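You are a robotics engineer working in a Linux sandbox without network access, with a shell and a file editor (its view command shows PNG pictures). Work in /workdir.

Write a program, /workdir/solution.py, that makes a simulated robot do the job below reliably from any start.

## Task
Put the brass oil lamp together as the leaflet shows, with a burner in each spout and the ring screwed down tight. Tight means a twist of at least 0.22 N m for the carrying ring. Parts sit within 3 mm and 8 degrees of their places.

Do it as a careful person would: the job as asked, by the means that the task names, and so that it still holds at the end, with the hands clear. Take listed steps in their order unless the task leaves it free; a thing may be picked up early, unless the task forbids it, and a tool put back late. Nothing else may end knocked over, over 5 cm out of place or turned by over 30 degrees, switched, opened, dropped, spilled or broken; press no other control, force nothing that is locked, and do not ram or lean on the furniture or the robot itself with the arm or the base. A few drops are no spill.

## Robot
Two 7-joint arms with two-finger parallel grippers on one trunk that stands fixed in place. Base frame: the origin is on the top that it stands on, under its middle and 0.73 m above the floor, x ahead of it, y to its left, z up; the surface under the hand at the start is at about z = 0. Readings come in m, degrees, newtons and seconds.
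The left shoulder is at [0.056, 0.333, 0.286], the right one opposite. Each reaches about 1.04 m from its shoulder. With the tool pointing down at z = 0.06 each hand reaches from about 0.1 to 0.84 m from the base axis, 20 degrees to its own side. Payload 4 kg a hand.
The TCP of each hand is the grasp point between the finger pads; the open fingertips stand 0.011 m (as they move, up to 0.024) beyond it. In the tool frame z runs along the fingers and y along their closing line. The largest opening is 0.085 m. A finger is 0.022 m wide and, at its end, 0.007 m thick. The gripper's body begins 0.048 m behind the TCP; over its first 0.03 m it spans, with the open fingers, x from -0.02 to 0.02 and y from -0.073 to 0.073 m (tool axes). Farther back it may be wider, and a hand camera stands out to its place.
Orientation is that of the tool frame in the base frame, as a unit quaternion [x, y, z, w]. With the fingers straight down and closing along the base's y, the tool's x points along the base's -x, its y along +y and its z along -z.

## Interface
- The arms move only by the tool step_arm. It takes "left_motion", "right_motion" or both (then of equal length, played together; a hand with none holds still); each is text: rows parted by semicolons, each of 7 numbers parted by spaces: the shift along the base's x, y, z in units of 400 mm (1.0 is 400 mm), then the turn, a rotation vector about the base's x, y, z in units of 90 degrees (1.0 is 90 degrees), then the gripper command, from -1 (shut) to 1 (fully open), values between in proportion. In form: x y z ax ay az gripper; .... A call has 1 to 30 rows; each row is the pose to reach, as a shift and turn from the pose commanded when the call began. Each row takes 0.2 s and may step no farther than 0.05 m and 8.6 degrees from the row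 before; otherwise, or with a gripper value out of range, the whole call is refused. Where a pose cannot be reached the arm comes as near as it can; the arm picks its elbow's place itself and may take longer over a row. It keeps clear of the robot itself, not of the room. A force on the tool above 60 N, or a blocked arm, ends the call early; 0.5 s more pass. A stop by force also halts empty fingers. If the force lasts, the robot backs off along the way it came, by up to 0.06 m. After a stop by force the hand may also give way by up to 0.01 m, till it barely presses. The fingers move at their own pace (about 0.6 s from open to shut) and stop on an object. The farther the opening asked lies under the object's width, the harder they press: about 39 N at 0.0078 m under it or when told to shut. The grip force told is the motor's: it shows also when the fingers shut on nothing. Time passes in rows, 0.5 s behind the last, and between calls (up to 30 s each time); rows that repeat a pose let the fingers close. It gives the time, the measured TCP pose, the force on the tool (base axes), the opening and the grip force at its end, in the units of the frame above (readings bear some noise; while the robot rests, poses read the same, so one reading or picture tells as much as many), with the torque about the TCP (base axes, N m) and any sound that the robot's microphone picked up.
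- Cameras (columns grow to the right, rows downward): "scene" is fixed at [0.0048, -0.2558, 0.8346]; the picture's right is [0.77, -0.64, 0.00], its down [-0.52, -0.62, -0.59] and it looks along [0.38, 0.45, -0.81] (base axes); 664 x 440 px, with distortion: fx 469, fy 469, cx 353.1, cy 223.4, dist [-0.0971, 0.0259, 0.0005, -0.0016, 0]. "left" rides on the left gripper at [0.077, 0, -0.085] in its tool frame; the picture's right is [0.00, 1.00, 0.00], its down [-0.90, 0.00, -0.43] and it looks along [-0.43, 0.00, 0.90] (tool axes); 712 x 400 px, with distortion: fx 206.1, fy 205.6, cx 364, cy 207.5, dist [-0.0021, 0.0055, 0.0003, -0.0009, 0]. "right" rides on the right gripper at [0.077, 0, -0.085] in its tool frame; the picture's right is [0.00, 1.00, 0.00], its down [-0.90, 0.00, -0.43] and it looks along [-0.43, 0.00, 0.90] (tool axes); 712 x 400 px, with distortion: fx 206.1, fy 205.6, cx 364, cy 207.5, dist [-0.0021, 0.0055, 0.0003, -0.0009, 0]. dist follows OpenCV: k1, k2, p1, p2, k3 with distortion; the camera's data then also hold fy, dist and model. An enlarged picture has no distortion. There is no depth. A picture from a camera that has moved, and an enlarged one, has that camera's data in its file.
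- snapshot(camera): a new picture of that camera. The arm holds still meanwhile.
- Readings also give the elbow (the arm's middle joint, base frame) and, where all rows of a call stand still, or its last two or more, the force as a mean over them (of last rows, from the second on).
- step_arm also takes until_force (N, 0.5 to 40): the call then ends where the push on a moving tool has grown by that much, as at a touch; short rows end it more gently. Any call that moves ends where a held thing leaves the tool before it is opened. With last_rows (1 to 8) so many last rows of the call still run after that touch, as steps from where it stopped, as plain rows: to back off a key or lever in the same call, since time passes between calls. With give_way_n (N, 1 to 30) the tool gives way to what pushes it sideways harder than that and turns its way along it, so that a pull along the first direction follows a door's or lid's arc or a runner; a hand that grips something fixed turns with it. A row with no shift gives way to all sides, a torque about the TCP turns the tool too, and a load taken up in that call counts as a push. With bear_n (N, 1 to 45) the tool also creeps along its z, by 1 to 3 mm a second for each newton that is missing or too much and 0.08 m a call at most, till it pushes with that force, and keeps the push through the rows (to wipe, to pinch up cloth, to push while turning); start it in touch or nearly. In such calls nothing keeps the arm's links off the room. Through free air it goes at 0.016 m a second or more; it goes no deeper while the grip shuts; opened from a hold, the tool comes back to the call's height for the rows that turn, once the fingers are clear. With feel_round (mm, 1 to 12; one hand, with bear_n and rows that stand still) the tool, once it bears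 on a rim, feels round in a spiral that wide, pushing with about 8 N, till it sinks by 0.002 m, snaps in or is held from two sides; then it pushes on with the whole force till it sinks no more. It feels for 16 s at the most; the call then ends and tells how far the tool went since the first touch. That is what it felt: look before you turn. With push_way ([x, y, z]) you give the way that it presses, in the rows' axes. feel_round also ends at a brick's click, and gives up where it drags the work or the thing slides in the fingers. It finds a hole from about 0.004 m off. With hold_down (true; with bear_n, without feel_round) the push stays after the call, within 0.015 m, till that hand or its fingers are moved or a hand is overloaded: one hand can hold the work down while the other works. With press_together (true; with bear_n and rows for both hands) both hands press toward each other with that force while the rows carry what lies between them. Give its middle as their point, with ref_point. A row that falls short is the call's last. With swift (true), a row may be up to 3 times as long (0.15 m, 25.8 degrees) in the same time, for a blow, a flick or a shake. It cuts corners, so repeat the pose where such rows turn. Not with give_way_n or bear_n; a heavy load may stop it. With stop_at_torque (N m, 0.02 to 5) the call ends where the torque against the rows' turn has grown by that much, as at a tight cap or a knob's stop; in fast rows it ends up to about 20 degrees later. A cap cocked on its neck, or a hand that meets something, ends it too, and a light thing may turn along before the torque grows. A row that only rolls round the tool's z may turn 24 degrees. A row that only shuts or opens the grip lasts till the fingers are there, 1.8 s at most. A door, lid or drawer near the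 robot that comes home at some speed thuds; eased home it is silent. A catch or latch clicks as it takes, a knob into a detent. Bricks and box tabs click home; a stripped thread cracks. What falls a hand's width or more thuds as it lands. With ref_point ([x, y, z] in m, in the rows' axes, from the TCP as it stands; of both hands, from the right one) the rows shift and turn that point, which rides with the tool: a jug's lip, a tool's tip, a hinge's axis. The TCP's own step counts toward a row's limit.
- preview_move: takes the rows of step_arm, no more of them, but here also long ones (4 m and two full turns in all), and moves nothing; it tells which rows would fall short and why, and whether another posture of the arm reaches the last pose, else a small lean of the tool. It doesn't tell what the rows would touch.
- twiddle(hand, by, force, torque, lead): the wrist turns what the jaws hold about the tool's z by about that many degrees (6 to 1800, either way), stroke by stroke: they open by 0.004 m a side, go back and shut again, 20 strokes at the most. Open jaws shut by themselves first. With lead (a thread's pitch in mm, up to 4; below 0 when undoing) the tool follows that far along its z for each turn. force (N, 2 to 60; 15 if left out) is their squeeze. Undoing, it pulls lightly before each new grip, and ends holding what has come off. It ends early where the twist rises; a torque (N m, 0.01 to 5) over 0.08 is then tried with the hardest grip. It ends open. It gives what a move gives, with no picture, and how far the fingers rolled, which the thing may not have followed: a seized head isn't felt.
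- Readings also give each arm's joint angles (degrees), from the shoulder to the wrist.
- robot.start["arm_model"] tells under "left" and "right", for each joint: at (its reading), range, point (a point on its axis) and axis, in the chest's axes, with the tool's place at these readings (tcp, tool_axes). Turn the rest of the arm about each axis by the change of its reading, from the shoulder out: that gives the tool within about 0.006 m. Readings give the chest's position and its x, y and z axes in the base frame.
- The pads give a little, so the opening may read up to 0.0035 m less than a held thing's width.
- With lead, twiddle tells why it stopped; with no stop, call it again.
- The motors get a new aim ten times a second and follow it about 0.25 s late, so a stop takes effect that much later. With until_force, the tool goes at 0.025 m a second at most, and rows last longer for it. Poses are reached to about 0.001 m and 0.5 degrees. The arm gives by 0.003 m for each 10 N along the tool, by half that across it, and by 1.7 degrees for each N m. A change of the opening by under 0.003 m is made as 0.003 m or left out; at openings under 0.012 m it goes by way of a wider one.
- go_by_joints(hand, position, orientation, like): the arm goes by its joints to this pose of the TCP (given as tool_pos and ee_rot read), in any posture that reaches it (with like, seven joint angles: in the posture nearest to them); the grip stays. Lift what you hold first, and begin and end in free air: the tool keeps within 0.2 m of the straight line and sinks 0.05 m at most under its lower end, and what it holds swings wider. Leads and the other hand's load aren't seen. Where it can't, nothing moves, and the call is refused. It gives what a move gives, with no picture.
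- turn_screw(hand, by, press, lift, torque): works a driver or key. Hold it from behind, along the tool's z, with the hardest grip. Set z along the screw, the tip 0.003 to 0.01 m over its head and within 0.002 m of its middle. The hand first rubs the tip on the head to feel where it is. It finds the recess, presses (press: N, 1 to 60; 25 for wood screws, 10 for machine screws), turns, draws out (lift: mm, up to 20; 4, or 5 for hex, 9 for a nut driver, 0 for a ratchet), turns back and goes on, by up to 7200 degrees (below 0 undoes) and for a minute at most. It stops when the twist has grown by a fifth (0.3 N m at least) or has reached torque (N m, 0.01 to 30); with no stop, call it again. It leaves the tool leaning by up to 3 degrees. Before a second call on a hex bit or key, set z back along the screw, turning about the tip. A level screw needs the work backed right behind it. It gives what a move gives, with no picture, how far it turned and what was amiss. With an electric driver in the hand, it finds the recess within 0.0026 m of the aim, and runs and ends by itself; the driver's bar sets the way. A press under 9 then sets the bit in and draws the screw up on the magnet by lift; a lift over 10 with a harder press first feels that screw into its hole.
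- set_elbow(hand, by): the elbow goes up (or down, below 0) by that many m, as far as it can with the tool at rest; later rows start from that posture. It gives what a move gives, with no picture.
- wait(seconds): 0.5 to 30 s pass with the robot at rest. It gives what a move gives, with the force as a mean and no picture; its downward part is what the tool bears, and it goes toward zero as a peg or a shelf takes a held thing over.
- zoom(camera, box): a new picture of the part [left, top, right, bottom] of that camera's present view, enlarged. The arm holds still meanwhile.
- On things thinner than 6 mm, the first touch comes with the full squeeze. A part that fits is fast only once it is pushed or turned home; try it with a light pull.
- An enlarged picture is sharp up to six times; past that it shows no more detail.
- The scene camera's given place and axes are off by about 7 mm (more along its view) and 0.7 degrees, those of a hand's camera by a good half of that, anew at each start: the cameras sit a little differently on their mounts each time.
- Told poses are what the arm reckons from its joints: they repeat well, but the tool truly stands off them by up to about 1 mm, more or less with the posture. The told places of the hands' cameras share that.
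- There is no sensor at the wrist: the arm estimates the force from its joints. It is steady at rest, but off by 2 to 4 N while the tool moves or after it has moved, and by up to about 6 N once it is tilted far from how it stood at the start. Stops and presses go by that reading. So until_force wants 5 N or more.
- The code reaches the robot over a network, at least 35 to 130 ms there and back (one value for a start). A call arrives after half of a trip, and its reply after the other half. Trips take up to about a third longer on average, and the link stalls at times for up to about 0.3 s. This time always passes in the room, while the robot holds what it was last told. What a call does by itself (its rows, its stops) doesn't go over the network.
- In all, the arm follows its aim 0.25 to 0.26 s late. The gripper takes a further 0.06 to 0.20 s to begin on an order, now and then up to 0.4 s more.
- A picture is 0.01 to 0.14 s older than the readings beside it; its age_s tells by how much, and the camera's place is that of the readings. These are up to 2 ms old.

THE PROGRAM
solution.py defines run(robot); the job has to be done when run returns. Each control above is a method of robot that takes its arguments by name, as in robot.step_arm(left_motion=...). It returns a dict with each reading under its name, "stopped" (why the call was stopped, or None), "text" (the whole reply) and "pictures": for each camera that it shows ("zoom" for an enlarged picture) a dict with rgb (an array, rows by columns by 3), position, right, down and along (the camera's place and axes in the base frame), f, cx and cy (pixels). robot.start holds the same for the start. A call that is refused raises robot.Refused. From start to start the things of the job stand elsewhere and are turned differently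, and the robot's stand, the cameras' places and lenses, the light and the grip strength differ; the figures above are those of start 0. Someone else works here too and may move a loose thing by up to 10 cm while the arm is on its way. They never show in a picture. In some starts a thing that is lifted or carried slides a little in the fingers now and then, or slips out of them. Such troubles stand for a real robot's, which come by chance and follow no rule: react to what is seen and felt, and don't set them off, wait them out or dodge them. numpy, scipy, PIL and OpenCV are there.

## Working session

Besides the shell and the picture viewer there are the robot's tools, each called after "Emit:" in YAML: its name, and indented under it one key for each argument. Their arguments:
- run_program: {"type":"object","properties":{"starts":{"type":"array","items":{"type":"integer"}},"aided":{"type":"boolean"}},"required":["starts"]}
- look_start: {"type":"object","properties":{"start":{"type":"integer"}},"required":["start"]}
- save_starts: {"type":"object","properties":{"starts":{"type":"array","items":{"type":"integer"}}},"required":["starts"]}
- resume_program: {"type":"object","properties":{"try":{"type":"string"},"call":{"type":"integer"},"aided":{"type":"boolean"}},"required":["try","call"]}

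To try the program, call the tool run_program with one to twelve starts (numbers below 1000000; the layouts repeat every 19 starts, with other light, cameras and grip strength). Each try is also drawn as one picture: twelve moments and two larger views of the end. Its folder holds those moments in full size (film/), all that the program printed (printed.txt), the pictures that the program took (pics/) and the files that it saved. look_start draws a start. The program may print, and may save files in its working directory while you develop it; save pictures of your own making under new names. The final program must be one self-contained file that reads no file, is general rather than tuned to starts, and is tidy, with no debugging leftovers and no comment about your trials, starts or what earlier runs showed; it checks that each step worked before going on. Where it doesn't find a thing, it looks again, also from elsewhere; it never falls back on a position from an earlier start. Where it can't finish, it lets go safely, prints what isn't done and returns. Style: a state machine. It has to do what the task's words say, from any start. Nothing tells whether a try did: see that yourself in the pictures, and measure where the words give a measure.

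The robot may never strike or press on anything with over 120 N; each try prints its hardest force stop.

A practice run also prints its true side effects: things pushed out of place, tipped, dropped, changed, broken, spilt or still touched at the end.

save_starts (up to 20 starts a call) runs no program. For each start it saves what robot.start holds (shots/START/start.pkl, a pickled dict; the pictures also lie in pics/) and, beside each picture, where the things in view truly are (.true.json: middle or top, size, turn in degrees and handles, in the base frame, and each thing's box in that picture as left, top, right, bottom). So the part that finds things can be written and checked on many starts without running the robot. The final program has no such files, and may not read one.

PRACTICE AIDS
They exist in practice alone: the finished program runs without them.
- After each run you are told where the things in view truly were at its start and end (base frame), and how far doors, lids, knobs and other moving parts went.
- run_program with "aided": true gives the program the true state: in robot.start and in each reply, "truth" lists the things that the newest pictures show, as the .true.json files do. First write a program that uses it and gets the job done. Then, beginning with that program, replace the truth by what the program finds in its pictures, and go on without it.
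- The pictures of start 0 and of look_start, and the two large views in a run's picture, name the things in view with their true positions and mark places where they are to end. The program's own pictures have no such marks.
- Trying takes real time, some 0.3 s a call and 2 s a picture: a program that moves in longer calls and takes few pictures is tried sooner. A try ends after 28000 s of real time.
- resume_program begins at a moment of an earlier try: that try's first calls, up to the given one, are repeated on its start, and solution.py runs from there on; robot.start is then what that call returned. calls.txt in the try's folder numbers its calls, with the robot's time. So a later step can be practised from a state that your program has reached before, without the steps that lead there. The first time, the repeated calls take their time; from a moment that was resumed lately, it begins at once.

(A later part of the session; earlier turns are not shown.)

Emit:
run_program:
  starts: [50,55,38,39,40,43,44,46]
  aided: true

```text
start 50: the program ran to its end; ended at 1020 s after 529 calls; force stops 0; side effects: none; picture: runs/040_start50/film.png
truly, at the start (base frame, m): lamp foot middle [0.397, 0.125, 0.111], turned 12.0 degrees; lamp font middle [0.337, 0.358, 0.039], turned 108.0 degrees; wick burner middle [0.293, 0.002, 0.008], turned 12.0 degrees; wick burner middle [0.205, -0.174, 0.017], turned 19.0 degrees; wick burner middle [0.34, -0.058, 0.023], turned -90.0 degrees; wick burner middle [0.34, -0.11, 0.023], turned -90.0 degrees; font dome middle [0.47, 0.31, 0.036], turned -90.0 degrees; shade holder middle [0.419, -0.212, 0.029], turned -28.0 degrees; carrying ring middle [0.305, -0.248, 0.008], turned -40.0 degrees;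 lamp leaflet middle [0.606, 0.1, 0.133], turned -90.0 degrees; burner board middle [0.385, -0.11, 0.013], turned -90.0 degrees; pegged board middle [0.385, 0.31, 0.013], turned -90.0 degrees
truly, at the end (base frame, m): lamp foot middle [0.397, 0.126, 0.111], turned 12.0 degrees; lamp font middle [0.397, 0.126, 0.123], turned 105.0 degrees; wick burner middle [0.461, 0.142, 0.141], turned -130.0 degrees; wick burner middle [0.414, 0.062, 0.141], turned 155.0 degrees; wick burner middle [0.38, 0.189, 0.141], turned -45.0 degrees; wick burner middle [0.333, 0.109, 0.141], turned -43.0 degrees; font dome middle [0.397, 0.126, 0.166], turned -120.0 degrees; shade holder middle [0.397, 0.126, 0.21], turned 105.0 degrees; carrying ring middle [0.397, 0.126, 0.241], turned 164.0 degrees
end t=1020 mounted=8 tight=True troubles=[]

start 55: the program ran to its end; ended at 1225 s after 602 calls; force stops 0; side effects: none; picture: runs/040_start55/film.png
truly, at the start (base frame, m): lamp foot middle [0.392, -0.071, 0.111], turned 17.0 degrees; lamp font middle [0.334, 0.188, 0.039], turned -88.0 degrees; wick burner middle [0.216, -0.193, 0.008], turned 90.0 degrees; wick burner middle [0.198, -0.314, 0.017], turned 152.0 degrees; wick burner middle [0.341, -0.211, 0.023], turned -89.0 degrees; wick burner middle [0.35, -0.363, 0.017], turned -149.0 degrees; font dome middle [0.486, 0.224, 0.036], turned -22.0 degrees; shade holder middle [0.409, -0.365, 0.031], turned 82.0 degrees; carrying ring middle [0.298, -0.367, 0.008], turned -84.0 degrees; lamp leaflet middle [0.604, -0.048, 0.133], turned -89.0 degrees; burner board middle [0.386, -0.262, 0.013], turned -89.0 degrees; pegged board middle [0.378, 0.158, 0.013], turned -89.0 degrees
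truly, at the end (base frame, m): lamp foot middle [0.393, -0.07, 0.111], turned 16.0 degrees; lamp font middle [0.394, -0.07, 0.123], turned -173.0 degrees; wick burner middle [0.386, -0.005, 0.141], turned 96.0 degrees; wick burner middle [0.328, -0.078, 0.141], turned 77.0 degrees; wick burner middle [0.402, -0.136, 0.141], turned -90.0 degrees; wick burner middle [0.46, -0.063, 0.141], turned -98.0 degrees; font dome middle [0.393, -0.071, 0.166], turned -75.0 degrees; shade holder middle [0.393, -0.07, 0.21], turned 97.0 degrees; carrying ring middle [0.393, -0.07, 0.241], turned -18.0 degrees
truly, parts that move: pink pastry box inner wall turns from 90 (shut) to 0 (open) degrees: 0 at the start, 0 to 0 on the way, 0 at the end
end t=1224 mounted=8 tight=True troubles=['aim: a part slipped out of the left hand']

start 38: the program ran to its end; ended at 982 s after 507 calls; force stops 0; side effects: none; picture: runs/040_start38/film.png
truly, at the start (base frame, m): lamp foot middle [0.395, 0.141, 0.111], turned -68.0 degrees; lamp font middle [0.315, 0.383, 0.039], turned -50.0 degrees; wick burner middle [0.387, 0.028, 0.017], turned -94.0 degrees; wick burner middle [0.167, -0.033, 0.017], turned 49.0 degrees; wick burner middle [0.34, -0.008, 0.023], turned -90.0 degrees; wick burner middle [0.34, -0.06, 0.023], turned -90.0 degrees; font dome middle [0.503, 0.41, 0.036], turned 105.0 degrees; shade holder middle [0.395, -0.09, 0.04], turned 93.0 degrees; carrying ring middle [0.301, -0.157, 0.013], turned 84.0 degrees; burner board middle [0.385, -0.06, 0.013], turned -90.0 degrees; pegged board middle [0.385, 0.36, 0.013], turned -90.0 degrees; lamp leaflet middle [0.606, 0.15, 0.133], turned -90.0 degrees
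truly, at the end (base frame, m): lamp foot middle [0.396, 0.141, 0.111], turned -69.0 degrees; lamp font middle [0.396, 0.141, 0.123], turned -59.0 degrees; wick burner middle [0.362, 0.197, 0.141], turned -63.0 degrees; wick burner middle [0.452, 0.175, 0.141], turned 97.0 degrees; wick burner middle [0.339, 0.107, 0.141], turned -78.0 degrees; wick burner middle [0.43, 0.085, 0.141], turned -63.0 degrees; font dome middle [0.396, 0.141, 0.166], turned 61.0 degrees; shade holder middle [0.396, 0.142, 0.21], turned 121.0 degrees; carrying ring middle [0.396, 0.141, 0.241], turned -12.0 degrees
end t=981 mounted=8 tight=True troubles=[]

start 39: the program ran to its end; ended at 1410 s after 717 calls; force stops 0; side effects: none; picture: runs/040_start39/film.png
truly, at the start (base frame, m): lamp foot middle [0.355, -0.141, 0.111], turned -131.0 degrees; lamp font middle [0.352, 0.16, 0.025], turned -166.0 degrees; wick burner middle [0.285, -0.308, 0.023], turned -90.0 degrees; wick burner middle [0.167, -0.327, 0.017], turned 121.0 degrees; wick burner middle [0.34, -0.308, 0.023], turned -90.0 degrees; wick burner middle [0.34, -0.36, 0.023], turned -90.0 degrees; font dome middle [0.479, 0.161, 0.028], turned 121.0 degrees; shade holder middle [0.373, -0.491, 0.024], turned 162.0 degrees; carrying ring middle [0.441, -0.341, 0.024], turned 129.0 degrees; burner board middle [0.385, -0.36, 0.013], turned -90.0 degrees; lamp leaflet middle [0.606, -0.15, 0.133], turned -90.0 degrees; pegged board middle [0.385, 0.06, 0.013], turned -90.0 degrees
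truly, at the end (base frame, m): lamp foot middle [0.356, -0.14, 0.111], turned -131.0 degrees; lamp font middle [0.356, -0.141, 0.123], turned -143.0 degrees; wick burner middle [0.304, -0.18, 0.141], turned -93.0 degrees; wick burner middle [0.395, -0.194, 0.141], turned 110.0 degrees; wick burner middle [0.317, -0.088, 0.141], turned -39.0 degrees; wick burner middle [0.409, -0.101, 0.141], turned -22.0 degrees; font dome middle [0.356, -0.141, 0.166], turned 34.0 degrees; shade holder middle [0.356, -0.14, 0.21], turned -143.0 degrees; carrying ring middle [0.356, -0.14, 0.241], turned -49.0 degrees
end t=1410 mounted=8 tight=True troubles=['aim: a part slipped out of the right hand', 'aim: a part slipped out of the left hand', 'pick: the dome did not sit well in the fingers']

start 40: the program ran to its end; ended at 1277 s after 632 calls; force stops 0; side effects: none; picture: runs/040_start40/film.png
truly, at the start (base frame, m): lamp foot middle [0.348, -0.068, 0.111], turned -5.0 degrees; lamp font middle [0.288, 0.137, 0.039], turned 75.0 degrees; wick burner middle [0.283, -0.15, 0.008], turned -180.0 degrees; wick burner middle [0.19, -0.251, 0.017], turned 168.0 degrees; wick burner middle [0.356, -0.152, 0.008], turned 2.0 degrees; wick burner middle [0.309, -0.393, 0.017], turned -163.0 degrees; font dome middle [0.427, 0.192, 0.036], turned 150.0 degrees; shade holder middle [0.434, -0.334, 0.04], turned -103.0 degrees; carrying ring middle [0.312, -0.233, 0.024], turned 25.0 degrees; lamp leaflet middle [0.604, -0.042, 0.133], turned -89.0 degrees; burner board middle [0.387, -0.257, 0.013], turned -89.0 degrees; pegged board middle [0.378, 0.163, 0.013], turned -89.0 degrees
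truly, at the end (base frame, m): lamp foot middle [0.348, -0.068, 0.111], turned -5.0 degrees; lamp font middle [0.348, -0.069, 0.123], turned 120.0 degrees; wick burner middle [0.385, -0.128, 0.144], turned 166.0 degrees; wick burner middle [0.315, -0.011, 0.141], turned -121.0 degrees; wick burner middle [0.291, -0.101, 0.141], turned -55.0 degrees; wick burner middle [0.405, -0.036, 0.141], turned -82.0 degrees; font dome middle [0.347, -0.069, 0.166], turned 113.0 degrees; shade holder middle [0.347, -0.068, 0.21], turned -61.0 degrees; carrying ring middle [0.348, -0.068, 0.241], turned -19.0 degrees
end t=1276 mounted=8 tight=True troubles=['aim: a part slipped out of the left hand']

start 43: the program ran to its end; ended at 1221 s after 638 calls; force stops 0; side effects: none; picture: runs/040_start43/film.png
truly, at the start (base frame, m): lamp foot middle [0.32, 0.096, 0.111], turned 17.0 degrees; lamp font middle [0.248, 0.384, 0.039], turned 106.0 degrees; wick burner middle [0.201, -0.048, 0.017], turned 178.0 degrees; wick burner middle [0.125, -0.111, 0.017], turned 176.0 degrees; wick burner middle [0.298, -0.022, 0.017], turned 92.0 degrees; wick burner middle [0.29, -0.11, 0.023], turned -90.0 degrees; font dome middle [0.387, 0.368, 0.036], turned -32.0 degrees; shade holder middle [0.363, -0.183, 0.04], turned -107.0 degrees; carrying ring middle [0.284, -0.218, 0.008], turned -73.0 degrees; burner board middle [0.335, -0.11, 0.013], turned -90.0 degrees; lamp leaflet middle [0.556, 0.1, 0.133], turned -90.0 degrees; pegged board middle [0.335, 0.31, 0.013], turned -90.0 degrees
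truly, at the end (base frame, m): lamp foot middle [0.321, 0.097, 0.111], turned 16.0 degrees; lamp font middle [0.321, 0.097, 0.123], turned 66.0 degrees; wick burner middle [0.348, 0.157, 0.141], turned -127.0 degrees; wick burner middle [0.295, 0.036, 0.141], turned -124.0 degrees; wick burner middle [0.26, 0.123, 0.141], turned 111.0 degrees; wick burner middle [0.381, 0.07, 0.141], turned -110.0 degrees; font dome middle [0.321, 0.097, 0.166], turned -61.0 degrees; shade holder middle [0.321, 0.097, 0.21], turned -113.0 degrees; carrying ring middle [0.321, 0.097, 0.241], turned -11.0 degrees
end t=1220 mounted=8 tight=True troubles=[]

start 44: the program ran to its end; ended at 1575 s after 862 calls; force stops 0; side effects: none; picture: runs/040_start44/film.png
truly, at the start (base frame, m): lamp foot middle [0.378, 0.158, 0.111], turned 112.0 degrees; lamp font middle [0.368, 0.395, 0.039], turned -166.0 degrees; wick burner middle [0.28, 0.028, 0.017], turned 25.0 degrees; wick burner middle [0.224, -0.098, 0.017], turned -157.0 degrees; wick burner middle [0.336, 0.051, 0.008], turned 177.0 degrees; wick burner middle [0.34, -0.06, 0.023], turned -90.0 degrees; font dome middle [0.529, 0.427, 0.028], turned 58.0 degrees; shade holder middle [0.322, -0.177, 0.024], turned -178.0 degrees; carrying ring middle [0.389, -0.062, 0.024], turned -154.0 degrees; burner board middle [0.385, -0.06, 0.013], turned -90.0 degrees; pegged board middle [0.385, 0.36, 0.013], turned -90.0 degrees; lamp leaflet middle [0.606, 0.15, 0.133], turned -90.0 degrees
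truly, at the end (base frame, m): lamp foot middle [0.378, 0.16, 0.111], turned 111.0 degrees; lamp font middle [0.378, 0.16, 0.123], turned 163.0 degrees; wick burner middle [0.441, 0.142, 0.141], turned 61.0 degrees; wick burner middle [0.315, 0.179, 0.141], turned -126.0 degrees; wick burner middle [0.359, 0.097, 0.141], turned 54.0 degrees; wick burner middle [0.397, 0.223, 0.141], turned -45.0 degrees; font dome middle [0.378, 0.159, 0.166], turned 12.0 degrees; shade holder middle [0.379, 0.16, 0.21], turned 163.0 degrees; carrying ring middle [0.378, 0.16, 0.241], turned 169.0 degrees
end t=1574 mounted=8 tight=True troubles=['pick: a part slipped out of the left hand', 'aim: a part slipped out of the right hand', 'aim: a part slipped out of the right hand', 'check: a burner is not on the lamp']

start 46: the program ran to its end; ended at 1004 s after 492 calls; force stops 0; side effects: none; picture: runs/040_start46/film.png
truly, at the start (base frame, m): lamp foot middle [0.379, -0.13, 0.111], turned 112.0 degrees; lamp font middle [0.296, 0.099, 0.039], turned -127.0 degrees; wick burner middle [0.285, -0.308, 0.023], turned -90.0 degrees; wick burner middle [0.173, -0.368, 0.017], turned 58.0 degrees; wick burner middle [0.281, -0.259, 0.008], turned 1.0 degrees; wick burner middle [0.343, -0.524, 0.017], turned 140.0 degrees; font dome middle [0.502, 0.118, 0.036], turned -119.0 degrees; shade holder middle [0.486, -0.472, 0.022], turned -133.0 degrees; carrying ring middle [0.309, -0.364, 0.024], turned 111.0 degrees; lamp leaflet middle [0.606, -0.15, 0.133], turned -90.0 degrees; burner board middle [0.385, -0.36, 0.013], turned -90.0 degrees; pegged board middle [0.385, 0.06, 0.013], turned -90.0 degrees
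truly, at the end (base frame, m): lamp foot middle [0.379, -0.13, 0.111], turned 112.0 degrees; lamp font middle [0.379, -0.131, 0.123], turned -83.0 degrees; wick burner middle [0.388, -0.196, 0.141], turned -143.0 degrees; wick burner middle [0.314, -0.139, 0.141], turned 52.0 degrees; wick burner middle [0.445, -0.122, 0.141], turned 89.0 degrees; wick burner middle [0.371, -0.066, 0.141], turned -153.0 degrees; font dome middle [0.38, -0.13, 0.166], turned -162.0 degrees; shade holder middle [0.379, -0.13, 0.21], turned -173.0 degrees; carrying ring middle [0.379, -0.13, 0.241], turned -49.0 degrees
end t=1004 mounted=8 tight=True troubles=[]
```

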